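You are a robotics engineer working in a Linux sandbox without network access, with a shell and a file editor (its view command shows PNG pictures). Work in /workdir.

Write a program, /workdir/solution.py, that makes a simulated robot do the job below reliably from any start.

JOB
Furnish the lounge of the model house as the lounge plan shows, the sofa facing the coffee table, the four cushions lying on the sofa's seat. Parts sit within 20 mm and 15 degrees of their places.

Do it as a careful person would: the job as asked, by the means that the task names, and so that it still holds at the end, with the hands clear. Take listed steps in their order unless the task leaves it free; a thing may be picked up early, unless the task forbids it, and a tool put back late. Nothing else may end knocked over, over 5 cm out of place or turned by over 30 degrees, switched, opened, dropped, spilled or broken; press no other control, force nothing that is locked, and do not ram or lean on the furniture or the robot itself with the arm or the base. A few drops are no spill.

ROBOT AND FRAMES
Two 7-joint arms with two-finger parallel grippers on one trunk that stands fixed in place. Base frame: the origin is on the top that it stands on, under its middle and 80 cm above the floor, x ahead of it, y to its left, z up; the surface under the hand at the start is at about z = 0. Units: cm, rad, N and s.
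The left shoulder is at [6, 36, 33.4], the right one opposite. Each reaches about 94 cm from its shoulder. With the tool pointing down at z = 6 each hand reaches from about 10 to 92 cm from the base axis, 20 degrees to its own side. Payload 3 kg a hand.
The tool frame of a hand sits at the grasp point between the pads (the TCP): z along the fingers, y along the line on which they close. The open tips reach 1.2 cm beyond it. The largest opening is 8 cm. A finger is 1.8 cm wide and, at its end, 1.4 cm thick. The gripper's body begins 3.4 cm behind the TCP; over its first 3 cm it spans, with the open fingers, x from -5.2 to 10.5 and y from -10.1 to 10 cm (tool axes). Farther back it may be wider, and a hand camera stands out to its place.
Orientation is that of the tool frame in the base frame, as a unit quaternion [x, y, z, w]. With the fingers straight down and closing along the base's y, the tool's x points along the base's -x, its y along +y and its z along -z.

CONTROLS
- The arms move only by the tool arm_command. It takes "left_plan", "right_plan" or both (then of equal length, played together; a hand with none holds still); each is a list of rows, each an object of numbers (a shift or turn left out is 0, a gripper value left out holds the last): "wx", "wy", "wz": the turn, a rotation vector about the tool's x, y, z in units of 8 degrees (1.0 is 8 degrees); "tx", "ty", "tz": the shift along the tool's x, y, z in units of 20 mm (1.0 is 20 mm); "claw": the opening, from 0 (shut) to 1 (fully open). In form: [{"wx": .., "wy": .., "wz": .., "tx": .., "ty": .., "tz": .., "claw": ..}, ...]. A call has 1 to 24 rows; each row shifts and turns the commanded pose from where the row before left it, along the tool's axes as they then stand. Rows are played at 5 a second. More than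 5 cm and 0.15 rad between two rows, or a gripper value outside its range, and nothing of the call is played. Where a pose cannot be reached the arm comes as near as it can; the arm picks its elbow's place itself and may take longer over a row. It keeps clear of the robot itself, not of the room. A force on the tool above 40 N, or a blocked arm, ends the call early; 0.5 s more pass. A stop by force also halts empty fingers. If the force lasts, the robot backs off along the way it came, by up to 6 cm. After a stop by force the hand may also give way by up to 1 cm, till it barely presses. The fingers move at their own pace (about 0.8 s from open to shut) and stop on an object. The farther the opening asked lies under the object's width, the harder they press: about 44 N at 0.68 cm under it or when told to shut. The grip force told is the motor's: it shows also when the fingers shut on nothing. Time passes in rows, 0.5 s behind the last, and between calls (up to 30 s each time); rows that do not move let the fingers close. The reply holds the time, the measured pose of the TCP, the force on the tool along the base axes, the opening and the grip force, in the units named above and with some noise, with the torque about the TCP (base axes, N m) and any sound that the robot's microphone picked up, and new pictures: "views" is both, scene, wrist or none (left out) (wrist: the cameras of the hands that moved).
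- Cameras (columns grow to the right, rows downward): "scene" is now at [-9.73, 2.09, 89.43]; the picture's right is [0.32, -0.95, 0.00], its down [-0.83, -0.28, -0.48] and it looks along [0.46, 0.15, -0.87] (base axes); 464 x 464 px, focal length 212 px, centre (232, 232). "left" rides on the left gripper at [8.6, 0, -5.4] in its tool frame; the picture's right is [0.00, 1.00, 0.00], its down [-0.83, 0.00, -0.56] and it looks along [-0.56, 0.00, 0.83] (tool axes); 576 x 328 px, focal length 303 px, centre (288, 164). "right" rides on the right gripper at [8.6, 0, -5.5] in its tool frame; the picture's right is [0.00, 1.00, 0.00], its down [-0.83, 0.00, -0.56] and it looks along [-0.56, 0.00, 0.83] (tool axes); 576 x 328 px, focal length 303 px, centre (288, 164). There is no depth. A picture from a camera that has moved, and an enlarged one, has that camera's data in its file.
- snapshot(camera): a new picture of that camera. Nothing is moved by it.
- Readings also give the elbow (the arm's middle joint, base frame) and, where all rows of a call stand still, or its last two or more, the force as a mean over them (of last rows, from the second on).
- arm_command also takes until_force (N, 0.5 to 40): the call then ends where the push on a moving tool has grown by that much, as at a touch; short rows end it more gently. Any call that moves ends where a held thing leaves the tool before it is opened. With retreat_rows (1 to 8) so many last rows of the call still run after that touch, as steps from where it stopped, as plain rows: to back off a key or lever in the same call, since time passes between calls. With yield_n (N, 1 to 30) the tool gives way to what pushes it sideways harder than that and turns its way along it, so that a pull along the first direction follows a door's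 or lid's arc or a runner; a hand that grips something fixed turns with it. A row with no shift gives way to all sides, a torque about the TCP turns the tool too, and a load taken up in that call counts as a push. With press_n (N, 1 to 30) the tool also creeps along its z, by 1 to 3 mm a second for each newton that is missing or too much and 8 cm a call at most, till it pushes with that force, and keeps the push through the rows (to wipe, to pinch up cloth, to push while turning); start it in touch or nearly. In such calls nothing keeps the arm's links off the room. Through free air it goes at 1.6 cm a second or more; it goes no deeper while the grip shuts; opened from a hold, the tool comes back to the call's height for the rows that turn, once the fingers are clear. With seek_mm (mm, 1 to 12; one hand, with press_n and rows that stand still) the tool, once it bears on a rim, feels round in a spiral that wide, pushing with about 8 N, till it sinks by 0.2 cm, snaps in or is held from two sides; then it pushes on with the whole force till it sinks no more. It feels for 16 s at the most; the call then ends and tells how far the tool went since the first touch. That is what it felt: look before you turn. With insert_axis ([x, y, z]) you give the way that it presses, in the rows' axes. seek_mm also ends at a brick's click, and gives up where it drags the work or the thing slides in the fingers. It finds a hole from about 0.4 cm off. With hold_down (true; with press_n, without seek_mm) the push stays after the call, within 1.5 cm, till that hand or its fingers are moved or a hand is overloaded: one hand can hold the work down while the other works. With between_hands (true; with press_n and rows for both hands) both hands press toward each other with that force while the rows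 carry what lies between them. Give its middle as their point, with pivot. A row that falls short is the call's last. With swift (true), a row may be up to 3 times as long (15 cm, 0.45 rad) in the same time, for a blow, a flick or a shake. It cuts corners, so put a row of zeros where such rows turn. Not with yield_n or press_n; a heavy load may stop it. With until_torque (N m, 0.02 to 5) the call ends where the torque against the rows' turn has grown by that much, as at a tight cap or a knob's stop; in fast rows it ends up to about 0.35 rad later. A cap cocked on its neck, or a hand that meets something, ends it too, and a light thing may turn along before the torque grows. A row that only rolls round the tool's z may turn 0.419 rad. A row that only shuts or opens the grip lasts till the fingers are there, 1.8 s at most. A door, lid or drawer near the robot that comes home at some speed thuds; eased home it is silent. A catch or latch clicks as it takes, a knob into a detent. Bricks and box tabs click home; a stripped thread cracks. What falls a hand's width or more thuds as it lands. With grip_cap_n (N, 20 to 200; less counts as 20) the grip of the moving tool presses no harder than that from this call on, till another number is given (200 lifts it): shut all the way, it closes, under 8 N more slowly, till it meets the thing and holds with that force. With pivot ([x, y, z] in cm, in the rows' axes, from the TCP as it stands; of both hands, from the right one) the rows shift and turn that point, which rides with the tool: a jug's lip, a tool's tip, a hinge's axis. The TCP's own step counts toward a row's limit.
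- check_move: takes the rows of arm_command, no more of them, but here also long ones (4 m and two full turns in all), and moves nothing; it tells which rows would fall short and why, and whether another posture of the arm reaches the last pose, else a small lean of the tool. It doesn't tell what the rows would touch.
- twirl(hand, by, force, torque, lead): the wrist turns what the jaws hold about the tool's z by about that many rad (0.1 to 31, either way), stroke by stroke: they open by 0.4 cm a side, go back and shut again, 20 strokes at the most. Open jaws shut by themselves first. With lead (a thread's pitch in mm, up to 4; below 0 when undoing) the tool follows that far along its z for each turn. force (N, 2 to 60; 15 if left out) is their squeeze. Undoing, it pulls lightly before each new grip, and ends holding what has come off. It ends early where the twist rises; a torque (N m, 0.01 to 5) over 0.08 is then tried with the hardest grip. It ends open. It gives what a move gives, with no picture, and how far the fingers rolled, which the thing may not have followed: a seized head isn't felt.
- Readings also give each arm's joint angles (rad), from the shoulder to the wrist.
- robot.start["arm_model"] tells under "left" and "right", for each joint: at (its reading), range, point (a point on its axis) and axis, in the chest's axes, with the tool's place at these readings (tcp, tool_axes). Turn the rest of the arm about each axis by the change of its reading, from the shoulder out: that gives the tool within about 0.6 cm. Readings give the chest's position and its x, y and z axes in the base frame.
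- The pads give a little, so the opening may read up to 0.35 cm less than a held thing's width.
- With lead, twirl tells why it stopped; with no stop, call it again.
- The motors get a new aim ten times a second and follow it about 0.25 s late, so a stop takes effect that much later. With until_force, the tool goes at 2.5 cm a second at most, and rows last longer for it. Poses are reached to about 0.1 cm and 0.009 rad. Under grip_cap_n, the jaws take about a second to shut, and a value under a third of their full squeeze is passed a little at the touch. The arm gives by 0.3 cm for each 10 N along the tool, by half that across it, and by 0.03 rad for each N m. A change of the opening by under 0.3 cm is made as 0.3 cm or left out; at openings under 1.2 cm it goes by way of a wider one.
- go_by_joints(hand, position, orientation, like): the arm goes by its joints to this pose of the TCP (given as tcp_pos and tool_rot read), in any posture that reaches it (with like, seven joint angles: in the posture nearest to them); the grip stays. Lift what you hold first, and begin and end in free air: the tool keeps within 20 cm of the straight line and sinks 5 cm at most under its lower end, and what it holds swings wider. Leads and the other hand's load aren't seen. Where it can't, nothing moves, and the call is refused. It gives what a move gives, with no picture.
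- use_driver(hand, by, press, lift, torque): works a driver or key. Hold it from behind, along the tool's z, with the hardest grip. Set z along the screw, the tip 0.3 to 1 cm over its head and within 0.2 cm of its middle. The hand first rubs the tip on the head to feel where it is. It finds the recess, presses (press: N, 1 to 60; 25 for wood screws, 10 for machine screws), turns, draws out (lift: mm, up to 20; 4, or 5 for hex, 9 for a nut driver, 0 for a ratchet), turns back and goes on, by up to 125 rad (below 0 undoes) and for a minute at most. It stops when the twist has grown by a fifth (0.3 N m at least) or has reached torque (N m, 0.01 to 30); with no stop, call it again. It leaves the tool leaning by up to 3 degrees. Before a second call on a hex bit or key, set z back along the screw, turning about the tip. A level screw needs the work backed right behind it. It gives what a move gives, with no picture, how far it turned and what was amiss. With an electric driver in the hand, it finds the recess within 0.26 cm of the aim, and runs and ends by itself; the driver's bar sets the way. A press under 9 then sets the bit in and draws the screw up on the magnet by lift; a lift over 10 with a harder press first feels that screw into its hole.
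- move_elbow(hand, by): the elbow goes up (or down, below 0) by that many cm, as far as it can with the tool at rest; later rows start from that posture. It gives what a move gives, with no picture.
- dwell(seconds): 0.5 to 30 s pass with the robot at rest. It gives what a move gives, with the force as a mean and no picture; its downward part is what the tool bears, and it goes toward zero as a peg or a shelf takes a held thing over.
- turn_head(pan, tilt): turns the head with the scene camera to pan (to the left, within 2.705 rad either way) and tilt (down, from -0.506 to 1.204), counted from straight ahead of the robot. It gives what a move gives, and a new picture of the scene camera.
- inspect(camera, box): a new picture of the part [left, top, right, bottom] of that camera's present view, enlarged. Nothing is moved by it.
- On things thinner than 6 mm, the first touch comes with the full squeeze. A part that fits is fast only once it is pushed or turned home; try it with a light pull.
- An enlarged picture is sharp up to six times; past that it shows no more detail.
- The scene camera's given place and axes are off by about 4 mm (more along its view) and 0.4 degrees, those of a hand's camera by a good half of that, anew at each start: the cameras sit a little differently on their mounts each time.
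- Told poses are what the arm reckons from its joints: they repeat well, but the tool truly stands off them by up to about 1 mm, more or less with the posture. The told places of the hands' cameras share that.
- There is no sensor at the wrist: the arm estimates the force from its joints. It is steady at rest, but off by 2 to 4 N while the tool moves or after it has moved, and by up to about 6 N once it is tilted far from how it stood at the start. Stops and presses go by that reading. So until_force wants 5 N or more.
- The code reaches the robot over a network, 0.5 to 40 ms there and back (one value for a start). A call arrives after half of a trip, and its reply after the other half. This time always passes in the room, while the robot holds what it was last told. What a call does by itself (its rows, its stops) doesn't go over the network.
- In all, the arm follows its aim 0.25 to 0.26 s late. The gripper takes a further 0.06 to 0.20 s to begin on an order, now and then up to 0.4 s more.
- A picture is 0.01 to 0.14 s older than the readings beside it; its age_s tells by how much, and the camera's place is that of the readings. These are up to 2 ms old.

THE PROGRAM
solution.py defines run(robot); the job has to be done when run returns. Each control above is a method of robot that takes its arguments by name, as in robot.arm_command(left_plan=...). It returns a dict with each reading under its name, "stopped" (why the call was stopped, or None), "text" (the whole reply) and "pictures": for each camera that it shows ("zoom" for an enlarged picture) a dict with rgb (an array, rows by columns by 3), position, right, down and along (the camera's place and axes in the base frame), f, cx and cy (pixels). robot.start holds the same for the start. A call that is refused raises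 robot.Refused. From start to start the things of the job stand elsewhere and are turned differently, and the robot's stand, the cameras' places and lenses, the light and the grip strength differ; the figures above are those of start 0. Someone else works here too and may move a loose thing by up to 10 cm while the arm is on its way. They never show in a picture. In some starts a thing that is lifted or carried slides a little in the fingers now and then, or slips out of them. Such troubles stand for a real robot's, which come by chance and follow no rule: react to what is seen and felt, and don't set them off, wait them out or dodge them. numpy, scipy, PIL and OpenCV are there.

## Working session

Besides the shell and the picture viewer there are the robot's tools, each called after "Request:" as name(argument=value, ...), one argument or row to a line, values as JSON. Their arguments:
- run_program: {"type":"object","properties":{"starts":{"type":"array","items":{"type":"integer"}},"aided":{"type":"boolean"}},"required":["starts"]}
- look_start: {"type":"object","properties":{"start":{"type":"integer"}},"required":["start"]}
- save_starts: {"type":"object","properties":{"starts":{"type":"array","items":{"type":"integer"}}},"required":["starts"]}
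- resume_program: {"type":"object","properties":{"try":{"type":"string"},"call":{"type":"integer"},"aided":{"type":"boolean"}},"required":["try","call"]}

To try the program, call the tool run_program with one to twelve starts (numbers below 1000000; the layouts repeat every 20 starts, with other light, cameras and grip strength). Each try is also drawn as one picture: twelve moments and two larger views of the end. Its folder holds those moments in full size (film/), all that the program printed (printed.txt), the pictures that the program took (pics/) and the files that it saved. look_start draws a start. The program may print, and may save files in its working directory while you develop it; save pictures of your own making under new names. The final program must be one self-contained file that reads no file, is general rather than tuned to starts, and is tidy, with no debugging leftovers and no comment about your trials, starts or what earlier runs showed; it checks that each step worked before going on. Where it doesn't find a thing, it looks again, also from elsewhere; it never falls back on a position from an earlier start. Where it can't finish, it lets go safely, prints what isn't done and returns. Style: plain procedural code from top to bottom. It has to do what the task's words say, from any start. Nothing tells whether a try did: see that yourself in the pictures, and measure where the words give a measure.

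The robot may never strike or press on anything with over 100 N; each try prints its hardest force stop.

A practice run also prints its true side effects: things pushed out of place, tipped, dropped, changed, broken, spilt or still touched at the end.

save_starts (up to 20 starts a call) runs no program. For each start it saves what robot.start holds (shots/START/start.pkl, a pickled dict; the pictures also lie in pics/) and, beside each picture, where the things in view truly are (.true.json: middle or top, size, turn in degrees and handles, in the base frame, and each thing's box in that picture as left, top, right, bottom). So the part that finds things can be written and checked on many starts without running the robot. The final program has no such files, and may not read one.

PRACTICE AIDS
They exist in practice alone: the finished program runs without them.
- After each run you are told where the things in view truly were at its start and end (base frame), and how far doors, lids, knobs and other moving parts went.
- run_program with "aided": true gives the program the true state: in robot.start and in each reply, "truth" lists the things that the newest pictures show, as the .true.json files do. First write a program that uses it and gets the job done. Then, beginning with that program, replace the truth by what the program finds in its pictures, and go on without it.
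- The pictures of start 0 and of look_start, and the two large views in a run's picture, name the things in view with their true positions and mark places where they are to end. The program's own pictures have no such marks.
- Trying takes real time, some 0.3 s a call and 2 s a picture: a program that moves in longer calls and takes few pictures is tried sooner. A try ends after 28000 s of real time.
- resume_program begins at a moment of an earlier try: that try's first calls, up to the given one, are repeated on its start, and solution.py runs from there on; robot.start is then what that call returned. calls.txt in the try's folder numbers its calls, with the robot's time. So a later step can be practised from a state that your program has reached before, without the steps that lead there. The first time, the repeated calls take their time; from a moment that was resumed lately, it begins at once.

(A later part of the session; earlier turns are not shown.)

```bash
cd /workdir && cat src/e_move.py src/f_look.py
```

```text
# ---------------------------------------------------------------- moving the arms

def tool(hand):
    result = pose(state.readings[hand + "_tcp_pos"])
    result[:3, :3] = Rotation.from_quat(state.readings[hand + "_tool_rot"]).as_matrix()
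    return result


def opening(hand):
    return state.readings[hand + "_gripper_width"]


def twist(hand, poses):
    """The tool's yaw counted from the middle of the last joint's range, and the yaw at that middle."""
    offset = poses[..., :3, 3] - SHOULDER * (1, SIDE[hand], 1)
    middle = np.degrees(np.arctan2(offset[..., 1], offset[..., 0])) - 45 * SIDE[hand]
    return wrap(yaw_of(poses) - middle), middle


def room_to_robot(poses):
    """How far a hand stays from the head's mast, the arms' feet and the shoulder of a parked arm."""
    x, y, z = np.moveaxis(place(poses, HAND_POINTS), -1, 0)
    foot = np.hypot(x - 6.5, abs(y) - 35.4) - np.interp(z, (12, 18), (9.6, 6.2))
    shoulder = np.sqrt((x - 9) ** 2 + (abs(y) - 28) ** 2 + (z - SHOULDER[2]) ** 2) - 5.9
    return np.minimum(np.minimum(foot, shoulder), x).min(-1)


def strain(hand, poses):
    """A cost that grows toward the limits of an arm's reach and room, and is 100 or more beyond them."""
    axis, shoulder = poses[..., :3, 2], SHOULDER * (1, SIDE[hand], 1)
    flange = poses[..., :3, 3] - 20.7 * axis
    inward = shoulder - flange - ((shoulder - flange) * axis).sum(-1, keepdims=True) * axis
    wrist = flange + 8.8 * inward / np.linalg.norm(inward, axis=-1, keepdims=True)
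    reach, turned, room = np.linalg.norm(wrist - shoulder, axis=-1), abs(twist(hand, poses)[0]), room_to_robot(poses)
    beyond = (reach < 24) | (reach > 69.5) | (turned > 148) | (lean_of(poses) < 128) | (room < -1)
    beyond |= state.wrist_limit[cells(wrist)] > wrist[..., 2]
    return 2 * ramp(reach, 31, 24) + 2 * ramp(reach, 63, 69.5) + ramp(turned, 110, 148) + 4 * ramp(room, 2, -1) + 100 * beyond


def rows_along(start, poses, step, turn):
    """The rows that lead through the poses, none longer than step or turn, each with the pose that it ends at."""
    rows = []
    for target in poses:
        count = int(np.ceil(max(distance(start, target) / step, angle_between(start, target) / turn, 1e-6)))
        spin = Rotation.from_matrix(start[:3, :3].T @ target[:3, :3]).as_rotvec() / count
        shift = start[:3, :3].T @ (target - start)[:3, 3] / count
        for index in range(count):
            values = [*Rotation.from_rotvec(-spin * index).apply(shift) / 2, *np.degrees(spin) / 8]
            end = pose(shift * (index + 1))
            end[:3, :3] = Rotation.from_rotvec(spin * (index + 1)).as_matrix()
            rows.append((dict(zip(("tx", "ty", "tz", "wx", "wy", "wz"), map(float, values))), start @ end))
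        start = target
    return rows


def follow(hand, poses, step=4.0, **options):
    """Moves the tool through the poses; True if it arrived without a stop."""
    rows = rows_along(tool(hand), poses, step, 1.9 * step + 0.4)
    for first in range(0, len(rows), 24):
        plan, ends = zip(*rows[first:first + 24])
        state.readings = state.robot.arm_command(**{hand + "_plan": list(plan)}, **options)
        if state.readings["stopped"] or distance(tool(hand), ends[-1]) > 1 or angle_between(tool(hand), ends[-1]) > 4:
            return False
    return True


def rise(hand, height, step=4.0):
    return follow(hand, [raised(tool(hand), height)], step)


def set_jaws(hand, width, force=20):
    if abs(width - opening(hand)) > 0.1:
        state.readings = state.robot.arm_command(**{hand + "_plan": [{"claw": min(1.0, width / 8)}]}, grip_cap_n=force)


def thinned(path, count):
    return list(path[np.linspace(0, len(path) - 1, min(count, len(path))).round().astype(int)])


def reachable(hand, poses):
    """Asks the robot whether the tool can go through the poses from where it is."""
    plan = [row for row, _ in rows_along(tool(hand), poses, 150, 120)]
    return "short" not in state.robot.check_move(**{hand + "_plan": plan[:24]})["text"]


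def route(hand, start, end, part=None, hold=None):
    """Poses from above start to above end that clear everything, round or over it, as low as may be."""
    body = fill(HAND + finger_solids(8 if part is None else part.kind.width), 2.6)
    if part is not None:
        body = np.vstack([body, place(np.linalg.inv(hold), fill(part.kind.solids, 2.0))])
    heights = widened(height_map(without=part), 1.8)
    yaws = [sum(twist(hand, each)) for each in (start, end)]
    first, last = [Rotation.from_matrix((pose(yaw=-yaw) @ each)[:3, :3]) for yaw, each in zip(yaws, (start, end))]
    count = int(np.clip(max(distance(start, end) / 1.6, abs(yaws[1] - yaws[0]) / 5), 4, 60))
    share = np.linspace(0, 1, count)[:, None]
    bends = grid(*[np.array([0, -0.35, 0.35, -0.8, 0.8]) * max(distance(start, end), 15)] * 2, [0])
    best_cost, best = np.inf, None
    for turned in (share, np.clip(1.6 * share, 0, 1), np.clip(1.6 * share - 0.6, 0, 1)):
        path = pose(yaw=yaws[0] + turned[:, 0] * (yaws[1] - yaws[0]))
        path[:, :3, :3] @= (first * Rotation.from_rotvec(turned * (first.inv() * last).as_rotvec())).as_matrix()
        for bend in bends:
            path[:, :3, 3] = (1 - share) * start[:3, 3] + share * end[:3, 3] + 2 * share * (1 - share) * bend
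            cost = 0.1 * distance(path[1:], path[:-1]).sum()
            if cost < best_cost:
                z = maximum_filter1d(path[:, 2, 3] + np.maximum(shortfall(heights, path, body) + 1.5, 0), 3)
                lift = np.minimum(np.maximum.accumulate(z), np.maximum.accumulate(z[::-1])[::-1]) - path[:, 2, 3]
                strains = strain(hand, raised(path, lift))
                cost += lift.mean() + 0.3 * lift.max() + strains.max() + 2 * strains.mean()
                if cost < best_cost:
                    best_cost, best = cost, raised(path, lift)
    return np.array([*best[:-1:2], best[-1], raised(end, max(0, shortfall(heights, end, body) + 1.5))])


def glide(hand, target):
    """Takes an empty hand to a pose, or to the free air above it, if the robot says that it can."""
    path = route(hand, tool(hand), target)
    return reachable(hand, thinned(path, 16)) and follow(hand, path)


def make_way(hand):
    """Parks the other hand."""
    for other in SIDE:
        if other != hand and distance(tool(other), parking(other)) > 3:
            park(other)


def parking(hand):
    return pose((32, 62 * SIDE[hand], 47), 30 * SIDE[hand]) @ DOWN


def park(hand):
    """Takes a hand out of the way; one that is hemmed in goes up in front of the robot first, then by its joints."""
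    target = parking(hand)
    if not glide(hand, target):
        glide(hand, pose((38, 0, 47), yaw_of(tool(hand))) @ DOWN)
        rise(hand, max(0, 47 - tool(hand)[2, 3]))
        state.readings = state.robot.go_by_joints(
            hand=hand, position=target[:3, 3].tolist(), orientation=Rotation.from_matrix(target[:3, :3]).as_quat().tolist(),
            like=state.parked_joints[hand])


def lower(hand, target):
    """Feels down to a pose; returns how far above it the tool stopped."""
    if tool(hand)[2, 3] < target[2, 3] + 1.8 or follow(hand, [raised(target, 1.5)], 1.0, until_force=9):
        follow(hand, [target], 0.2, until_force=6)
    return tool(hand)[2, 3] - target[2, 3]


# ---------------------------------------------------------------- looking

def look(hand, target=None, zoom=1):
    """A view from a hand's camera, enlarged round a target point."""
    camera = state.cameras[hand]
    if zoom == 1:
        picture = state.robot.snapshot(camera=hand)["pictures"][hand]
    else:
        x, y, z = place(np.linalg.inv(tool(hand) @ camera.mount), [target])[0]
        half = camera.size / 2 / zoom
        middle = np.clip(camera.centre + camera.f * np.array([x, y]) / z, half, camera.size - half)
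        box = [int(value) for value in (*(middle - half), *(middle + half))]
        picture = state.robot.inspect(camera=hand, box=box)["pictures"]["zoom"]
    fingers = [place(tool(hand), corners(np.add(box, (-0.1, 0.1) * 3))) for box in finger_solids(opening(hand))]
    return make_view(picture, camera.shift, fingers)


def calibrate(hand):
    """Finds how the camera sits on its mount from where it shows the open fingers."""
    picture = state.robot.snapshot(camera=hand)["pictures"][hand]
    view = make_view(picture, np.zeros(3), [])
    told = pose(view.eye)
    told[:3, :3] = view.axes.T
    shifts = pose(grid(*[np.arange(-1.2, 1.21, 0.15)] * 3))
    found, score = refine(finger_model(), shifts @ tool(hand), [view], 0.1, (0.1, 0.1, 0, 0))
    state.cameras[hand] = SimpleNamespace(
        mount=np.linalg.inv(tool(hand)) @ told, f=view.f, centre=np.array([picture["cx"], picture["cy"]]),
        size=np.array(view.free.shape[::-1]), shift=view.axes @ (tool(hand) - found)[:3, 3] * (score > 0.6), sure=score > 0.6)


def viewpoints(target, yaw):
    """Ways to look down on a target, best first: a hand and four tool poses, one in the middle and three round it."""
    heights, body = widened(height_map(), 2), fill(HAND + finger_solids(8), 3)
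    ring = pose(np.vstack([np.zeros(3), circle(6, 0, 3)[:, :3]]))
    options = []
    for hand in SIDE:
        mount = state.cameras[hand].mount
        for turn, pitch in grid(range(-180, 180, 30), (34, 24, 14, 0)):
            facing = pose(yaw=yaw + turn, pitch=pitch) @ DOWN
            along = (facing @ mount)[:3, 2]
            poses = ring @ pose(target + along * 33 / along[2] - (facing @ mount)[:3, 3]) @ facing
            cost = strain(hand, poses).max() + 100 * (shortfall(heights, poses, body).max() > -3)
            options.append((cost + abs(turn) / 40 + abs(pitch - 29) / 15 + distance(tool(hand), poses[0]) / 50, hand, poses))
    return [option[1:] for option in sorted(options, key=lambda option: option[0]) if option[0] < 100]


def scan(target, zoom=1, yaw=0):
    """Views of a target from four places, which also bring the clutter up to date."""
    for hand, poses in viewpoints(np.array(target, float), yaw)[:12]:
        make_way(hand)
        if glide(hand, poses[0]) and reachable(hand, poses):
            set_jaws(hand, 8)
            if not state.cameras[hand].sure:
                calibrate(hand)
            views = [look(hand, target, zoom)] + [look(hand, target, zoom) for each in poses[1:] if follow(hand, [each])]
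            if len(views) == len(poses):
                map_clutter(views)
                return views
    return []


def find_house():
    """Looks down from high over the bench for the house's floor and front pillar."""
    model = house_model()
    for hand, x, y in (("left", 34, 25), ("left", 40, 50), ("right", 40, -5)):
        follow(hand, [pose((x, y, 47), pitch=24) @ DOWN])
        calibrate(hand)
        views = [look(hand)]
        spots = grid(np.arange(28, 66, 0.8), np.arange(y - 25, y + 55, 0.8), [0], np.arange(-15, 16, 1.5))
        poses = pose(spots[:, :3], spots[:, 3])
        poses = poses[np.argsort(-match(model[:3], poses, views, 0.5))[:6000]]
        found, score = refine(model, poses, views, 0.5, (0.5, 0, 1, 0))
        if score > 0.6:
            return found
        follow(hand, [parking(hand)])
    return None


def fix_house(found):
    state.house, state.fixed = found, np.zeros(MAP_SHAPE, np.float32)
    stamp(state.fixed, found, HOUSE_SOLIDS)
    state.wrist_limit = widened(state.fixed, 10) + 6


def resting_spots(part, views, middle, radius):
    """Points in view, near a middle, on the bench, the floor or another part."""
    spots = grid(*[np.arange(-radius, radius, 0.3)] * 2, [0]) + (*middle[:2], 0)
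    spots[:, 2] = height_map(without=part, clutter=False)[cells(spots)]
    return spots[in_view(views[0], spots, 5) & (spots[:, 2] < 5.5)]


def sightings(part, views, middle, radius):
    """Good fits for a part, best first, leaving out the cushions that are known to be others."""
    spots = resting_spots(part, views, middle, radius) if views else []
    others = [other.pose for other in state.parts.values()
              if other.kind is part.kind and other is not part and other.pose is not None]
    found = []
    for fit, score in search(part.kind, views, spots, 4 if part.kind is CUSHION else 1) if len(spots) else []:
        if score > part.kind.least and all(distance(fit, other) > 1.4 for other in others + [each[0] for each in found]):
            key = place(fit, [part.kind.key])[0]
            found.append((fit, score - 0.1 * sum(np.linalg.norm(key - spot) < 2 for spot in part.mistaken)))
    return sorted(found, key=lambda each: -each[1])


def blueness(fit, views):
    points = place(fit, CUSHION.model[0][2] * (0.7, 0.7, 1))
    return np.median(np.concatenate([view.tint[tuple(np.int32(project(view, points[in_view(view, points, 1)])).T[::-1])]
                                     for view in views]))


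def survey(yaw):
    """Looks over the bench beside the house and over the lounge for all the parts whose place isn't known."""
    missing = [part for part in state.parts.values() if part.pose is None]
    askers = {id(part.kind): part for part in missing}
    found, overviews = {key: [] for key in askers}, []
    for target in place(state.house, [(2, -49, 0), (-19, -49, 0), (-8, -10, FLOOR)]):
        views = scan(target, yaw=yaw)
        overviews += views[:2]
        for key, part in askers.items():
            found[key] += [(score, fit, blueness(fit, views)) for fit, score in sightings(part, views, target, 28)]
    if len(missing) == len(PLAN) and overviews:
        fix_house(refine(house_model(), state.house[None], overviews, 0.3, (0.2, 0, 0.3, 0))[0])
    for key, fits in found.items():
        wanted, chosen = [part for part in missing if id(part.kind) == key], []
        for score, fit, tint in sorted(fits, key=lambda each: -each[0]):
            if len(chosen) < len(wanted) and all(distance(fit, other) > 1.4 for other, _ in chosen):
                chosen.append((fit, tint))
        if askers[key].kind is CUSHION:
            state.tints += [tint for _, tint in chosen]
        for fit, tint in chosen:
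            if askers[key].kind is CUSHION:
                low, high = min(state.tints), max(state.tints)
                colour = "blue" if tint > ((low + high) / 2 if high - low > 0.07 else 0.08) else "grey"
                wanted.sort(key=lambda part: colour not in part.name)
            note(wanted.pop(0), fit)


def look_near(part, middle, radius, zoom, yaw):
    """Looks for a part near a point; True if it is there."""
    part.pose = None
    fits = sightings(part, scan(middle, zoom, yaw), middle, radius)
    if fits:
        note(part, fits[0][0])
    return bool(fits)


def locate(part):
    """Brings a part's pose up to date from close by; looks wider and from other sides if it isn't where it was."""
    origin, zoom = part.last_seen, float(np.clip(9 / part.kind.radius, 1, 2))
    if origin is not None and look_near(part, origin, 4, zoom, 0):
        return True
    for nearby, yaw in ((True, 0), (True, 90), (False, 0), (False, -90)):
        if not nearby:
            survey(yaw)
        elif origin is not None:
            look_near(part, origin, 16, 1, yaw)
        if part.pose is not None:
            if look_near(part, part.last_seen, 4, zoom, yaw + 30):
                return True
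            part.mistaken.append(part.last_seen)
    return False


def glance(hand, part, expected):
    """One close picture of a part that should be at a pose; its pose as seen, or None."""
    kind = part.kind
    views = [look(hand, place(expected, [kind.key])[0], 1 if kind.radius > 2 or kind is LAMP else 2)]
    seeds = pose(grid(*[np.arange(-0.6, 0.61, 0.15)] * 2, [0])) @ expected
    found, score = refine(kind.model, seeds, views, 0.12, (0.1, 0, 6 / kind.radius, 0), kind.key)
    return found if score > kind.least - 0.08 else None
```

```bash
cd /workdir && cat src/g_work.py; cat dev/debug.py dev/p.py dev/u.py dev/brief.sh dev/build.sh
```

```text
# ---------------------------------------------------------------- planning one move

def aim(part):
    """The pose to set a part down at: its spot on the plan, following what it stands on."""
    spot = part.spot + (0, part.nudge, 0)
    if part.base is None:
        return state.house @ pose(spot)
    base = state.parts[part.base]
    turn = wrap(yaw_of(base.pose) - yaw_of(state.house), 360 / base.kind.symmetry)
    return pose((*base.pose[:2, 3], 0), yaw_of(state.house) + turn) @ pose(spot - (*base.spot[:2], 0))


def in_place(part, slack=1.0):
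    """Whether a part stands well within the job's limits; more slack comes nearer to them."""
    if part.pose is None or part.base and not in_place(state.parts[part.base], 1.4):
        return False
    turn = wrap(yaw_of(part.pose) - yaw_of(state.house), 360 / part.kind.symmetry)
    return (distance(part.pose, state.house @ pose(part.spot)) < 1.3 * slack and distance(part.pose, aim(part)) < 0.7 * slack
            and abs(turn) < slack * min(10, 40 / part.kind.radius) and lean_of(part.pose) < 10)


def grasps(part, source):
    """Tool poses that can take a part lying at a pose, and their costs."""
    kind = part.kind
    turn, pitch, offset = grid(kind.turns, range(-kind.pitch, kind.pitch + 1, 12), kind.offsets).T
    poses = source @ pose(np.column_stack([offset, 0 * offset, kind.grip + 0 * offset]), turn, pitch) @ DOWN
    foot = place(source, corners(kind.solids[0]))[:, 2].min()
    foot = max(foot, 0 if lean_of(source) < 45 else state.fixed[cells(source[:3, 3])])
    lift = np.maximum(0, foot + 0.15 - place(poses, corners((-0.9, 0.9, -2, 2, 1.2, 1.2)))[..., 2].min(1))
    usable = (abs(poses[:, 2, 1]) < 0.2) & (lean_of(poses) > 125)
    cost = (180 - lean_of(poses)) / 15 + abs(offset) / kind.radius * 3 + 5 * abs(poses[:, 2, 1])
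    for failed in part.failed:
        cost += 6 * ((distance(poses, failed) < 0.8) & (angle_between(poses, failed) < 20))
    return raised(poses, lift)[usable], cost[usable]


def crowding(maps, poses, points):
    """A cost that grows as a body comes near the things on the map, and is 100 or more where it runs into them."""
    points = place(poses, points)
    index = cells(points)
    overlaps = [np.clip((heights[index] - points[..., 2]).max(-1), 0, 1.5) for heights in maps]
    return 10 * overlaps[0] + 3 * overlaps[1] + 1.2 * overlaps[2] + 0.5 * overlaps[3] + 100 * (overlaps[0] > 1.2)


def plan_moves(part, source, targets, extra=0.0):
    """The ways to take a part from a pose to any of the targets, as (cost, hand, grasp pose, release pose)."""
    picks, costs = grasps(part, source)
    maps = [[widened(heights, margin) for margin in (0, 0.2, 0.5, 1.0)] for heights in (height_map(part), height_map())]
    body = fill(HAND[:3], 1.0)
    body = np.vstack([body[(body[:, 2] > -6) | (body[:, 2] < -10.5) | (body[:, 0] < -5)], fill(HAND[3:], 3)])
    fingers = [fill(finger_solids(part.kind.width + gap), 0.4) for gap in (PICK_GAP, RELEASE_GAP)]
    costs = costs + crowding(maps[0], picks, fingers[0]) + 2 * crowding(maps[1], picks, body)
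    kept = np.argsort(costs)[:120]
    picks, costs = picks[kept], costs[kept]
    drops = targets[:, None] @ np.linalg.inv(source) @ picks
    costs = costs + [crowding(maps[0], each, fingers[1]) + 2 * crowding(maps[0], each, body) for each in drops]
    costs += np.reshape(extra, (-1, 1))
    moves = []
    for hand in SIDE:
        total = costs + (180 - lean_of(drops)) / 15 + abs(twist(hand, picks)[0] - twist(hand, drops)[0]) / 250
        total += sum(np.maximum(strain(hand, poses), strain(hand, raised(poses, 6))) for poses in (picks, drops))
        total += 0.5 * (distance(tool(hand), parking(hand)) < 3)
        moves += [(total[best, index], hand, picks[index], drops[best, index]) for index, best in enumerate(total.argmin(0))]
    return moves


def handover_poses(part):
    """Upright poses at a few free, level spots that both arms reach, from where a part can be taken anew."""
    spots = place(state.house, grid(np.arange(-28, 8, 1.0), np.arange(-62, -4, 1.0), [0]))
    spots[:, 2] = state.fixed[cells(spots)]
    heights = height_map(part)
    on_floor, on_bench = [cv2.distanceTransform(np.uint8(abs(heights - z) < 0.1), cv2.DIST_L2, 5) for z in (FLOOR, 0)]
    room = np.maximum(on_floor, on_bench)[cells(spots)] * CELL - part.kind.radius
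    cost = sum(strain(hand, pose(spots + (0, 0, 8)) @ DOWN) for hand in SIDE) + 3 * ramp(room, 6, 0) + 1000 * (room < 0.5)
    cost += np.linalg.norm(spots - part.last_seen, axis=1) / 40
    chosen = []
    for _ in range(3):
        chosen.append(spots[np.argmin(cost)])
        cost += 2 * (np.linalg.norm(spots - chosen[-1], axis=1) < 6)
    return np.vstack([pose(spot, np.arange(0, 360 / part.kind.symmetry, 45)) for spot in chosen])


def choose_move(part):
    """The cheapest move that the robot can make, as (hand, grasp pose, release pose), or None.

    It goes straight to the part's place, or else to a spot where the other hand or another grasp can take the part.
    A part that has fallen over is first stood up at such a spot."""
    goals, stops = aim(part) @ pose(yaw=np.arange(0, 360, 360 / part.kind.symmetry)), handover_poses(part)
    if lean_of(part.pose) > 45:
        goals, stops = stops, stops @ pose(part.kind.rests[-1][:3, 3] - part.pose[:3, 3]) @ part.pose
    onward = [3 + min(move[0] for move in plan_moves(part, stop, goals)) for stop in stops]
    moves = plan_moves(part, part.pose, goals) + plan_moves(part, part.pose, stops, onward)
    for cost, hand, grasp, release in sorted(moves, key=lambda move: move[0])[:30]:
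        if cost < 90:
            make_way(hand)
            there = route(hand, tool(hand), hover(part, grasp))
            on = route(hand, grasp, release, part, np.linalg.inv(part.pose) @ grasp)
            if reachable(hand, [*thinned(there, 10), grasp, *thinned(on, 11), release]):
                return hand, grasp, release
    return None


# ---------------------------------------------------------------- making one move

def hover(part, grasp):
    return raised(grasp, 5 + 0.7 * part.kind.radius)


def holding(hand, part):
    return abs(opening(hand) - part.kind.width) < 0.55


def pick(part, hand, grasp):
    """Takes hold of a part after a last look at it. Returns the tool's pose in the part's frame, or None."""
    hold = np.linalg.inv(part.pose) @ grasp
    if not glide(hand, hover(part, grasp)):
        part.failed.append(grasp)
        return None
    seen = glance(hand, part, part.pose)
    if seen is None:
        return None
    note(part, seen)
    grasp = seen @ hold
    set_jaws(hand, part.kind.width + PICK_GAP)
    if follow(hand, [raised(grasp, tool(hand)[2, 3] - grasp[2, 3])]) and lower(hand, grasp) < 0.3:
        hold = np.linalg.inv(seen) @ tool(hand)
        set_jaws(hand, 0, part.kind.force)
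        if holding(hand, part):
            return hold
    part.failed.append(grasp)
    withdraw(hand, part)
    return None


def withdraw(hand, part):
    """Opens the fingers a little and rises straight out of the way."""
    if opening(hand) < part.kind.width + RELEASE_GAP - 0.2:
        set_jaws(hand, max(opening(hand), part.kind.width - 0.1) + RELEASE_GAP)
    end = hover(part, tool(hand))
    rise(hand, 2.5, 0.7)
    follow(hand, [end], 2)
    rise(hand, max(0, shortfall(widened(height_map(), 1), tool(hand), fill(finger_solids(8) + finger_solids(5), 0.7)) + 1))
    set_jaws(hand, 8)


def carry(part, hand, hold, target):
    """Carries a held part to above a target pose; True if it arrives in the fingers."""
    path = route(hand, tool(hand), target @ hold, part, hold)
    return rise(hand, 1.2, 0.5) and follow(hand, path, 2.0) and holding(hand, part)


def regard(hand, part, hold):
    """The hold as the hand's camera shows it: a part can turn or slide in the fingers."""
    kind, expected = part.kind, tool(hand) @ np.linalg.inv(hold)
    views = [look(hand)]
    found, score = refine(kind.model, expected[None], views, 0.15, (0.15, 0.15, 10 / kind.radius, 3), hold[:3, 3])
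    return hold


def put_down(hand, part, hold):
    """Sets a part that can't be carried on down at the nearest free spot, or else where it is."""
    options = handover_poses(part)
    carry(part, hand, hold, options[np.argmin(angle_between(options @ hold, tool(hand)))])
    if holding(hand, part):
        lower(hand, raised(tool(hand), hold[2, 3] - tool(hand)[2, 3] - 0.3))


def move(part):
    """One try at moving a part. Afterwards its pose is known again, or None if it has to be looked for."""
    chosen = choose_move(part)
    if chosen is None:
        return
    hand, grasp, release = chosen
    target = release @ np.linalg.inv(grasp) @ part.pose
    hold = pick(part, hand, grasp)
    if hold is None:
        return
    if carry(part, hand, hold, target):
        hold = regard(hand, part, hold)
        release = target @ hold
        arrived = follow(hand, [raised(release, tool(hand)[2, 3] - release[2, 3])], 1.0)
        arrived = arrived and lower(hand, raised(release, -0.3)) < 1.3
    else:
        arrived = False
    if holding(hand, part) and not arrived:
        put_down(hand, part, hold)
    resting = tool(hand) @ np.linalg.inv(hold)
    part.pose, part.last_seen = None, place(resting, [part.kind.key])[0]
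    withdraw(hand, part)
    if distance(resting, target) < 1.5:
        seen = glance(hand, part, raised(resting, target[2, 3] - resting[2, 3]))
        if seen is not None:
            note(part, seen)


# ---------------------------------------------------------------- the job

def check_lounge():
    """Measures every part in the lounge anew."""
    views = scan(place(state.house, [(0, -10, 3)])[0], 1.4, 90)
    for part in state.parts.values():
        if part.pose is not None and distance(part.pose, state.house @ pose(part.spot)) < 5:
            fits = sightings(part, views, part.last_seen, 1.5)
            if fits:
                note(part, fits[0][0])
            if not in_place(part) or not fits:
                locate(part)


def furnish():
    """Moves the parts in the plan's order, then checks them all, and goes round again for what is amiss."""
    for round_number in range(4):
        for part in state.parts.values():
            for _ in range(5):
                if in_place(part) or part.base and not in_place(state.parts[part.base], 1.4):
                    break
                if not locate(part) or in_place(part):
                    break
                move(part)
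        check_lounge()
        if all(in_place(part, 1 + 0.15 * round_number) for part in state.parts.values()):
            return


def let_go():
    """Sets down whatever a hand still holds, opens it and lifts it clear."""
    for hand in SIDE:
        if opening(hand) < 7.5:
            if state.readings[hand + "_grasp_force"] > 5:
                lower(hand, raised(tool(hand), 1.3 - tool(hand)[2, 3]))
                set_jaws(hand, opening(hand) + RELEASE_GAP)
            rise(hand, 10, 1)


def run(robot):
    state.robot, state.readings, state.random = robot, robot.start, np.random.default_rng(0)
    state.cameras, state.parked_joints, state.clutter, state.tints = {}, {}, np.zeros((0, 3)), []
    state.parts = {name: SimpleNamespace(name=name, kind=kind, spot=np.array(spot), base=base, nudge=nudge, pose=None,
                                         last_seen=None, failed=[], mistaken=[]) for name, kind, spot, base, nudge in PLAN}
    for hand in SIDE:
        rise(hand, 47 - tool(hand)[2, 3])
    for hand in SIDE:
        follow(hand, [parking(hand)])
        state.parked_joints[hand] = state.readings[hand + "_joint angles"]
        set_jaws(hand, 8)
        calibrate(hand)
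    house = find_house()
    if house is None:
        print("Not done: the model house wasn't found, so nothing was moved.")
        return
    fix_house(house)
    try:
        survey(0)
        furnish()
        for hand in SIDE:
            park(hand)
    except robot.Refused as refusal:
        print("The robot refused a command:", refusal)
        let_go()
    left = [part.name for part in state.parts.values() if not in_place(part, 1.45)]
    print("Not done: " + ", ".join(left) if left else "The lounge is furnished as the plan shows.")


# ======== debug wrapper (practice only)
import pickle, time, functools
KN={'miniature grey sofa':SOFA,'miniature cushion':CUSHION,'miniature console table':CONSOLE,'miniature potted palm':PALM,'miniature floor lamp':LAMP,'miniature coffee table':COFFEE_TABLE}
LOG=[]; DB=SimpleNamespace(truth=[],calls=0,t0=time.time(),file=None,tag='',n=0,all={})
def say(*a): print('[%3d]'%DB.calls,*a,file=DB.file,flush=True)
def r2(v,n=2): return np.round(np.asarray(v,float),n).tolist()
class Proxy:
    def __init__(s,r): s.r=r; s.start=r.start; s.Refused=r.Refused
    def __getattr__(s,n):
        def f(**k):
            DB.calls+=1; out=getattr(s.r,n)(**k)
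            if n in('snapshot','inspect'): DB.truth=out.get('truth') or []
            if out.get('stopped'): say('   STOP',n,out['stopped'],'w',[out.get(h+'_gripper_width') for h in SIDE])
            snd=[l for l in out['text'].split('\n') if 'sound' in l or 'heard' in l]
            if snd: say('   SOUND',snd)
            if n=='check_move' and 'short' in out['text']: say('   CHECK',list(k)[0],len(list(k.values())[0]),'rows',out['text'][out['text'].find('('):][:110])
            if n=='go_by_joints': say('   BYJOINTS',k['hand'])
            return out
        return f
def terr(kind,P):
    if P is None: return 'none'
    c=[t for t in DB.truth if KN.get(t['name']) is kind]
    if not c: return 'at %s (no truth)'%r2(P[:3,3],1)
    t=min(c,key=lambda t:np.linalg.norm(np.array(t['centre'])-P[:3,3]))
    return 'err %s yaw %.0f lean %.0f/%s'%(r2(place(P,[(0,0,t['size'][2]/2)])[0]-t['centre']),wrap(yaw_of(P)-t['yaw']-90,360/kind.symmetry),lean_of(P),t['tilt'])
def hook(name,after,before=None):
    f=globals()[name]
    def g(*a,**k):
        if before: before(*a,**k)
        out=f(*a,**k); after(out,*a,**k); return out
    globals()[name]=g
def _mv(out,picture,shift,hidden):
    p=dict(picture); p['rgb']=cv2.imencode('.png',p['rgb'])[1]; out.id=len(LOG)
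    LOG.append(dict(picture=p,shift=shift,hidden=hidden,truth=DB.truth,call=DB.calls,readings={k:v for k,v in state.readings.items() if k not in('pictures','truth')},tag=DB.tag))
hook('make_view',_mv)
EV=[]
def tag(t): return lambda *a,**k: setattr(DB,'tag',t+' '+' '.join(x.name for x in a if hasattr(x,'name')))
hook('calibrate',lambda o,h: say('calib',h,r2(state.cameras[h].shift),state.cameras[h].sure),tag('calib'))
hook('fix_house',lambda _,o: say('house',r2(o[:3,3]),r2(yaw_of(o))))
hook('scan',lambda o,t,zoom=1,yaw=0:(say(' scan',r2(t,1),zoom,yaw,'views',[v.id for v in o]),EV.append(('scan',[v.id for v in o],t,zoom,state.clutter.astype(np.float32)))),tag('scan'))
def _se(o,kind,views,spots,count=1):
    nm=[k for k,v in KN.items() if v is kind][0][10:]
    if o and o[0][1]>kind.least-.12 or len(spots)<2000: say('   search',nm,'; '.join('%.2f %s'%(s,terr(kind,p))+(' tint %.2f'%blueness(p,views) if kind is CUSHION else '') if i<count and s>kind.least else '%.2f'%s for i,(p,s) in enumerate(o[:count+1])))
hook('search',_se)
def _rf(o,*a,**k): DB.last=o
hook('refine',_rf)
hook('glance',lambda o,h,part,e:(say('  glance',part.name,'#%d'%(len(LOG)-1),'%.2f'%DB.last[1],terr(part.kind,DB.last[0]),'' if o is not None else 'REJECTED'),EV.append(('glance',len(LOG)-1,part.name,e))),tag('glance'))
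def _rg(o,h,part,hold):
    e=tool(h)@np.linalg.inv(hold)
    say('  inhand #%d w %.2f expected'%(len(LOG)-1,opening(h)),terr(part.kind,e),'| seen %.2f'%DB.last[1],terr(part.kind,DB.last[0]),'| used',terr(part.kind,tool(h)@np.linalg.inv(o)) if o is not hold else 'same'); EV.append(('inhand',len(LOG)-1,part.name,e,hold))
hook('regard',_rg,tag('inhand'))
DB.pm=[]
hook('plan_moves',lambda o,*a: DB.pm.append(min(m[0] for m in o) if o else 999))
def _pm(o,part):
    say(' plan',part.name,'direct/via',r2(DB.pm[-2:],1),*((o[0],'pick',r2(o[1][:3,3],1),'yaw %.0f lean %.0f'%(yaw_of(o[1]),180-lean_of(o[1])),'drop',r2(o[2][:3,3],1),'yaw %.0f lean %.0f'%(yaw_of(o[2]),180-lean_of(o[2]))) if o else ['NONE']))
hook('choose_move',_pm)
hook('follow',lambda o,h,poses,*a,**k: o or state.readings['stopped'] or say('   FELL SHORT',h,r2(tool(h)[:3,3],1),'of',r2(poses[-1][:3,3],1),'elbows',state.readings['left_elbow'],state.readings['right_elbow'],'q',state.readings[h+'_joint angles'],[l for l in state.readings['text'].split('\n') if 'short' in l or 'reach' in l]))
hook('lower',lambda o,h,t: say('  lower stop %.2f'%o,'F',state.readings[h+'_contact_force']))
hook('pick',lambda o,part,h,*a: say('  pick','ok' if o is not None else 'FAILED','w',opening(h)))
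hook('park',lambda o,h: abs(np.subtract(state.readings[h+'_joint angles'],state.parked_joints[h])).max()>.3 and say('  parked',h,state.readings[h+'_joint angles']))
hook('carry',lambda o,part,h,*a: say('  carry',o,'w',opening(h),'at',r2(tool(h)[:3,3],1)))
hook('move',lambda o,part: say('MOVED',part.name,in_place(part),'t=%.0f clock %.0f'%(time.time()-DB.t0,state.readings['clock'])))
_run=run
def run(robot):
    DB.file=open('log.txt','w')
    try:
        _run(Proxy(robot))
    finally:
        pickle.dump(dict(views=LOG,events=EV,house=getattr(state,'house',None)),open('log.pkl','wb'))
        say('END t=%.0f cpu=%.0f'%(time.time()-DB.t0,time.process_time()))
import sys,time; sys.path.insert(0,'dev')
from u import *
for f in sorted(glob.glob('src/*.py')): exec(compile(open(f).read(),f,'exec'))
state.random=np.random.default_rng(0)
MOUNT=np.eye(4); MOUNT[:3,:3]=np.array([[0,1,0],[-.8277,0,-.5612],[-.5612,0,.8277]]).T; MOUNT[:3,3]=[8.6,0,-5.47]
def tool_of(c):
    T=np.eye(4); T[:3,:3]=np.array([c['right'],c['down'],c['along']]).T; T[:3,3]=c['position']; return T@np.linalg.inv(MOUNT)
def fing(c,w=8): return [place(tool_of(c),corners(np.add(b,(-.1,.1)*3))) for b in finger_solids(w)]
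def draw(im,v,model,T,sc=1):
    for col,w,S in model:
        for p in project(v,place(T,S[:,:3])):
            cv2.circle(im,tuple(np.int32(((p+.5)*sc-.5)*16)),16,(255,0,255) if col is None else (0,255,255) if w>0 else (0,0,255),-1,cv2.LINE_AA,4)
KN={'miniature grey sofa':SOFA,'miniature cushion':CUSHION,'miniature console table':CONSOLE,'miniature potted palm':PALM,'miniature floor lamp':LAMP,'miniature coffee table':COFFEE_TABLE}
KK=dict(sofa=SOFA,cushion=CUSHION,console=CONSOLE,palm=PALM,lamp=LAMP,coffee=COFFEE_TABLE)
def tpose(t): return pose([t['centre'][0],t['centre'][1],t['centre'][2]-t['size'][2]/2],t['yaw']+90)
def views_of(s,names):
    D=data(s); F=pickle.load(open('dev/fc.pkl','rb'))
    return [make_view(D[n][0],F[s],fing(D[n][0])) for n in names.split()]
def runlog(d): return pickle.load(open(d+'/log.pkl','rb'))
def lpic(L,i): return dict(L['views'][i]['picture'],rgb=cv2.imdecode(L['views'][i]['picture']['rgb'],1))
def lview(L,i): e=L['views'][i]; return make_view(lpic(L,i),e['shift'],e['hidden'])
def terr(kind,P,truth):
    c=[t for t in truth if KN.get(t['name']) is kind]
    if not c: return None
    t=min(c,key=lambda t:np.linalg.norm(np.array(t['centre'])-P[:3,3]))
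    return np.array([*(place(P,[(0,0,t['size'][2]/2)])[0]-t['centre']),wrap(yaw_of(P)-t['yaw']-90,360/kind.symmetry),lean_of(P),t['tilt']])
import json,cv2,numpy as np,pickle
def load(p):
    c=json.load(open(p.replace('.png','.json')))
    for k in ('position','right','down','along'): c[k]=np.array(c[k],float)
    c['rgb']=cv2.imread(p)[:,:,::-1].copy()
    return c
def proj(c,P):
    d=np.asarray(P,float)-c['position']; z=d@c['along']
    return np.stack([c['cx']+c['f']*(d@c['right'])/z,c['cy']+c['f']*(d@c['down'])/z],-1)
def ray(c,uv):
    uv=np.asarray(uv,float)
    return c['along']+((uv[...,0:1]-c['cx'])*c['right']+(uv[...,1:2]-c['cy'])*c['down'])/c['f']
def onz(c,uv,z):
    d=ray(c,uv); return c['position']+d*((z-c['position'][2])/d[...,2:3])
def warp(c,O,U,V,w,h,res):
    i,j=np.meshgrid(np.arange(int(w/res)),np.arange(int(h/res)))
    P=np.array(O)+i[...,None]*res*np.array(U)+j[...,None]*res*np.array(V)
    uv=(proj(c,P)-0.5).astype(np.float32)
    return cv2.remap(c['rgb'],uv[...,0],uv[...,1],cv2.INTER_CUBIC)
def save(n,im): cv2.imwrite(n,np.ascontiguousarray(im[:,:,::-1]) if im.ndim==3 else im)
def boxlines(im,c,lo,hi,sc=1,col=(255,0,255)):
    C=np.array([[x,y,z] for x in (lo[0],hi[0]) for y in (lo[1],hi[1]) for z in (lo[2],hi[2])])
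    if ((C-c['position'])@c['along']).min()<1: return
    uv=proj(c,C)*sc
    for a in range(8):
        for b in (1,2,4):
            if not a&b: cv2.line(im,tuple(np.int32(uv[a]*16)),tuple(np.int32(uv[a|b]*16)),col,1,cv2.LINE_AA,4)
import glob
def data(s):
    return pickle.load(open(glob.glob('runs/00[67]_start%d/data.pkl'%s)[0],'rb'))
def truths(D):
    T=[]
    for k,v in D.items():
        if isinstance(v,tuple):
            for t in v[1]:
                if not any(t['name']==o['name'] and np.linalg.norm(np.subtract(t['centre'],o['centre']))<0.3 for o in T): T.append(t)
    return T
def tile(ims,cols):
    ims=[i if i.ndim==3 else np.dstack([i]*3) for i in ims]
    H=max(i.shape[0] for i in ims);W=max(i.shape[1] for i in ims)
    M=np.zeros(((len(ims)+cols-1)//cols*H,cols*W,3),np.uint8)
    for k,i in enumerate(ims): M[k//cols*H:k//cols*H+i.shape[0],k%cols*W:k%cols*W+i.shape[1]]=i
    return M
#!/bin/bash
# brief view of a log: dev/brief.sh RUNDIR [from] [to]
grep -v "as much as was asked\|calib\|  carry True\|pick ok" $1/log.txt | sed 's/ the commanded pose.*//; s/search //; s/miniature //' | awk -v a=${2:-0} -v b=${3:-99999} '{n=substr($0,2,index($0,"]")-2)+0; if(n>=a&&n<=b) print}' | cut -c1-${W:-190}
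#!/bin/bash
cd /workdir; cat src/*.py > solution.py
[ -n "$1" ] && cat dev/debug.py >> solution.py
python3 -m py_compile solution.py && wc -l solution.py
```

```bash
cd /workdir; ls runs | tail -30; ls runs/015_start4
```

```text
006_start5
006_start6
006_start7
006_start8
006_start9
007_start10
007_start11
007_start12
007_start13
007_start14
007_start15
007_start16
007_start17
007_start18
007_start19
008_start1
009_start0
010_start0
011_start0
012_start1
013_start1
014_start1
015_start0
015_start10
015_start11
015_start12
015_start16
015_start18
015_start4
015_start9
calls.txt
film
film.png
log.pkl
log.txt
pics
printed.txt
solution.py
```

```bash
cd /workdir && dev/brief.sh runs/015_start4 | head -90
```

```text
[  9] house [44.65, 26.05, 0.0] 0.05
[ 21]  scan [46.7, -22.9, 0.0] 1 0 views [4, 5, 6, 7]
[ 21]    floor lamp 0.61 err [-3.8, -9.92, -3.79] yaw -78 lean 96/0; 0.60
[ 21]    grey sofa 0.62; 0.53
[ 21]    coffee table 0.93 err [-0.07, 0.14, -0.1] yaw 1 lean 0/0; 0.58
[ 21]    console table 0.91 err [-0.05, 0.11, -0.14] yaw -1 lean 0/0; 0.62
[ 21]    cushion 0.74 err [-0.19, 0.04, 0.06] yaw -0 lean 0/0 tint 0.05; 0.60; 0.59; 0.57; 0.53
[ 31]  scan [25.7, -23.0, 0.0] 1 0 views [8, 9, 10, 11]
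[ 31]    floor lamp 0.59 err [-9.34, -9.86, -3.75] yaw -84 lean 98/0; 0.57
[ 31]    coffee table 0.93 err [-0.07, 0.04, -0.07] yaw 0 lean 0/0; 0.56
[ 31]    console table 0.79 err [-0.02, 0.03, -0.18] yaw -0 lean 0/0; 0.61
[ 31]    cushion 0.83 err [-0.03, 0.17, 0.0] yaw 1 lean 0/0 tint 0.19; 0.82 err [-0.12, 0.15, -0.02] yaw -1 lean 0/0 tint 0.20; 0.71 err [-0.15, -0.04, 0.06] yaw 0 lean 0/0 tint 0.05; 0.71 e
[ 31]    potted palm 0.51 err [-0.53, 0.74, -0.15] yaw -73 lean 74/0; 0.50
[ 41]  scan [36.7, 16.0, 1.2] 1 0 views [12, 13, 14, 15]
[ 41]    floor lamp 0.54 err [-13.43, 49.32, -1.35] yaw 118 lean 82/0; 0.52
[ 41]    grey sofa 0.87 err [-0.13, 0.2, 0.0] yaw -0 lean 0/0; 0.84
[ 41]    coffee table 0.58; 0.56
[ 41]    console table 0.64; 0.62
[ 41]    cushion 0.54; 0.54; 0.53; 0.53; 0.52
[ 41] house [44.99, 25.96, 0.0] -0.12
[ 51]  scan [38.6, -39.1, 0.8] 2.0 0 views [16, 17, 18, 19]
[ 51]    floor lamp 0.63 err [-4.65, -10.19, -3.23] yaw 93 lean 93/0; 0.60
[ 52]  plan lamp direct/via [6.7, 12.7] right pick [38.5, -32.8, 1.7] yaw 77 lean 45 drop [46.5, -1.9, 8.4] yaw 60 lean 48
[ 55]   glance lamp #20 0.61 err [-4.71, -10.22, -3.23] yaw 94 lean 93/2 
[ 58]    STOP arm_command stopped in row 5 (right hand): the force on the tool passed its limit at 40 N (the readings are from after the stop);
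[ 58]   lower stop 2.20 F [-3.2, 2.3, 0.0]
[ 62]   pick FAILED w 8.01
[ 62] MOVED lamp False t=103 clock 78
[ 72]  scan [37.1, -39.4, 1.2] 2.0 0 views [21, 22, 23, 24]
[ 72]    floor lamp 0.63 err [-4.52, -10.21, -3.25] yaw 93 lean 93/0; 0.62
[ 73]  plan lamp direct/via [6.6, 12.5] right pick [38.6, -32.8, 1.7] yaw 77 lean 45 drop [46.5, -1.8, 8.4] yaw 60 lean 48
[ 76]   glance lamp #25 0.61 err [-4.72, -10.26, -3.25] yaw 92 lean 93/3 
[ 79]   lower stop 2.34 F [-3.1, 1.7, -3.1]
[ 83]   pick FAILED w 8.01
[ 83] MOVED lamp False t=124 clock 101
[ 93]  scan [37.0, -39.4, 1.1] 2.0 0 views [26, 27, 28, 29]
[ 93]    floor lamp 0.62 err [-4.94, -10.2, -3.24] yaw 88 lean 91/0; 0.61
[ 94]  plan lamp direct/via [6.8, 13.0] right pick [38.3, -32.9, 1.8] yaw 75 lean 44 drop [46.5, -1.9, 8.4] yaw 60 lean 48
[ 97]   glance lamp #30 0.62 err [-4.53, -10.25, -3.24] yaw 89 lean 91/0 
[100]    STOP arm_command stopped in row 5 (right hand): the force on the tool passed its limit at 54 N (the readings are from after the stop);
[100]   lower stop 1.85 F [-2.0, 2.8, 0.1]
[104]   pick FAILED w 7.98
[104] MOVED lamp False t=146 clock 124
[114]  scan [37.0, -39.4, 1.1] 2.0 0 views [31, 32, 33, 34]
[114]    floor lamp 0.63 err [-4.72, -10.2, -3.2] yaw 91 lean 93/0; 0.62
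[115]  plan lamp direct/via [6.7, 12.6] right pick [38.4, -32.8, 1.7] yaw 76 lean 45 drop [46.5, -1.8, 8.4] yaw 60 lean 48
[118]   glance lamp #35 0.62 err [-4.87, -10.13, -3.2] yaw 92 lean 93/3 
[121]    STOP arm_command stopped in row 5 (right hand): the force on the tool passed its limit at 45 N (the readings are from after the stop);
[121]   lower stop 2.13 F [-3.9, 3.2, 0.2]
[125]   pick FAILED w 8.01
[125] MOVED lamp False t=168 clock 148
[135]  scan [36.9, -39.4, 1.2] 2.0 0 views [36, 37, 38, 39]
[135]    floor lamp 0.63 err [-4.61, -10.2, -3.18] yaw 92 lean 93/0; 0.62
[136]  plan lamp direct/via [6.7, 12.7] right pick [38.5, -32.8, 1.7] yaw 76 lean 45 drop [46.5, -1.8, 8.4] yaw 60 lean 48
[139]   glance lamp #40 0.62 err [-4.75, -10.12, -3.18] yaw 92 lean 93/3 
[142]   lower stop 2.16 F [-3.5, 4.4, 0.2]
[146]   pick FAILED w 7.98
[146] MOVED lamp False t=192 clock 172
[159]  scan [29.9, 28.2, 4.3] 1.0 0 views [41, 42, 43, 44]
[159]    grey sofa 0.88 err [-0.14, 0.12, 0.04] yaw -0 lean 0/0; 0.86
[162]  plan sofa direct/via [0.8, 3.8] right pick [29.9, 28.1, 3.2] yaw 90 lean 0 drop [44.0, 15.8, 3.1] yaw -0 lean 0
[166]   glance sofa #45 0.93 err [-0.23, -0.03, 0.04] yaw -0 lean 0/0 
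[170]   lower stop -0.05 F [-1.1, 0.6, 2.2]
[175]   inhand #46 w 5.81 expected err [-0.16, 0.11, 0.02] yaw -0 lean 0/0 | seen 0.52 err [0.3, 0.29, -0.39] yaw -0 lean 1/0 | used same
[178]   lower stop 0.36 F [-1.5, 0.5, -1.1]
[184]   glance sofa #47 0.91 err [-0.14, -0.01, -0.05] yaw -0 lean 0/0 
[184] MOVED sofa True t=246 clock 229
[194]  scan [35.0, -21.4, 2.0] 2.0 0 views [48, 49, 50, 51]
[194]    coffee table 0.98 err [-0.07, 0.07, -0.08] yaw 0 lean 0/0; 0.56
[197]  plan coffee table direct/via [15.5, 18.8] left pick [35.0, -21.4, 2.0] yaw 0 lean 0 drop [44.0, 24.2, 3.2] yaw -0 lean 0
[201]   glance coffee table #52 1.01 err [-0.07, 0.01, -0.08] yaw 0 lean 0/0 
[205]   lower stop -0.03 F [1.3, -2.6, -1.4]
[210]   inhand #53 w 3.74 expected err [-0.07, -0.13, -0.03] yaw -0 lean 0/0 | seen 0.41 err [-0.29, 0.1, -0.42] yaw 1 lean 9/0 | used same
[213]   lower stop 0.30 F [1.9, -0.6, -1.4]
[219]   glance coffee table #54 0.90 err [-0.07, 0.01, -0.05] yaw -0 lean 0/0 
[219] MOVED coffee table True t=297 clock 280
[229]  scan [34.9, -16.1, 3.6] 1.4285714285714286 0 views [55, 56, 57, 58]
[229]    console table 0.93 err [-0.19, 0.1, -0.07] yaw -0 lean 0/0; 0.62
[230]  plan console direct/via [8.1, 11.1] left pick [36.9, -15.6, 3.6] yaw -2 lean 0 drop [46.0, 9.6, 4.8] yaw -0 lean 0
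[233]   glance console #59 0.98 err [0.41, 0.04, -0.07] yaw 0 lean 0/0 
[237]   lower stop 0.07 F [1.7, -2.2, -0.9]
[241]   inhand #60 w 2.34 expected err [0.61, -0.05, -0.02] yaw -0 lean 0/0 | seen 0.52 err [0.79, -0.11, 0.11] yaw 0 lean 6/0 | used same
[244]   lower stop 0.31 F [2.0, -2.1, -0.1]
[250]   glance console #61 0.89 err [0.01, 0.06, -0.05] yaw -1 lean 0/0 
[250] MOVED console True t=337 clock 319
[260]  scan [19.3, -14.6, 0.6] 2.0 0 views [62, 63, 64, 65]
[260]    cushion 0.90 err [-0.11, 0.12, 0.15] yaw 0 lean 0/0 tint 0.26; 0.24; 0.23; 0.18; 0.12
[261]  plan back blue cushion direct/via [2.7, 6.1] left pick [19.2, -14.7, 1.5] yaw -94 lean 0 drop [49.8, 17.1, 4.6] yaw -0 lean 0
[264]   glance back blue cushion #66 0.92 err [0.06, 0.09, 0.15] yaw 0 lean 0/0 
[268]   lower stop -0.09 F [2.1, -2.1, 0.2]
```

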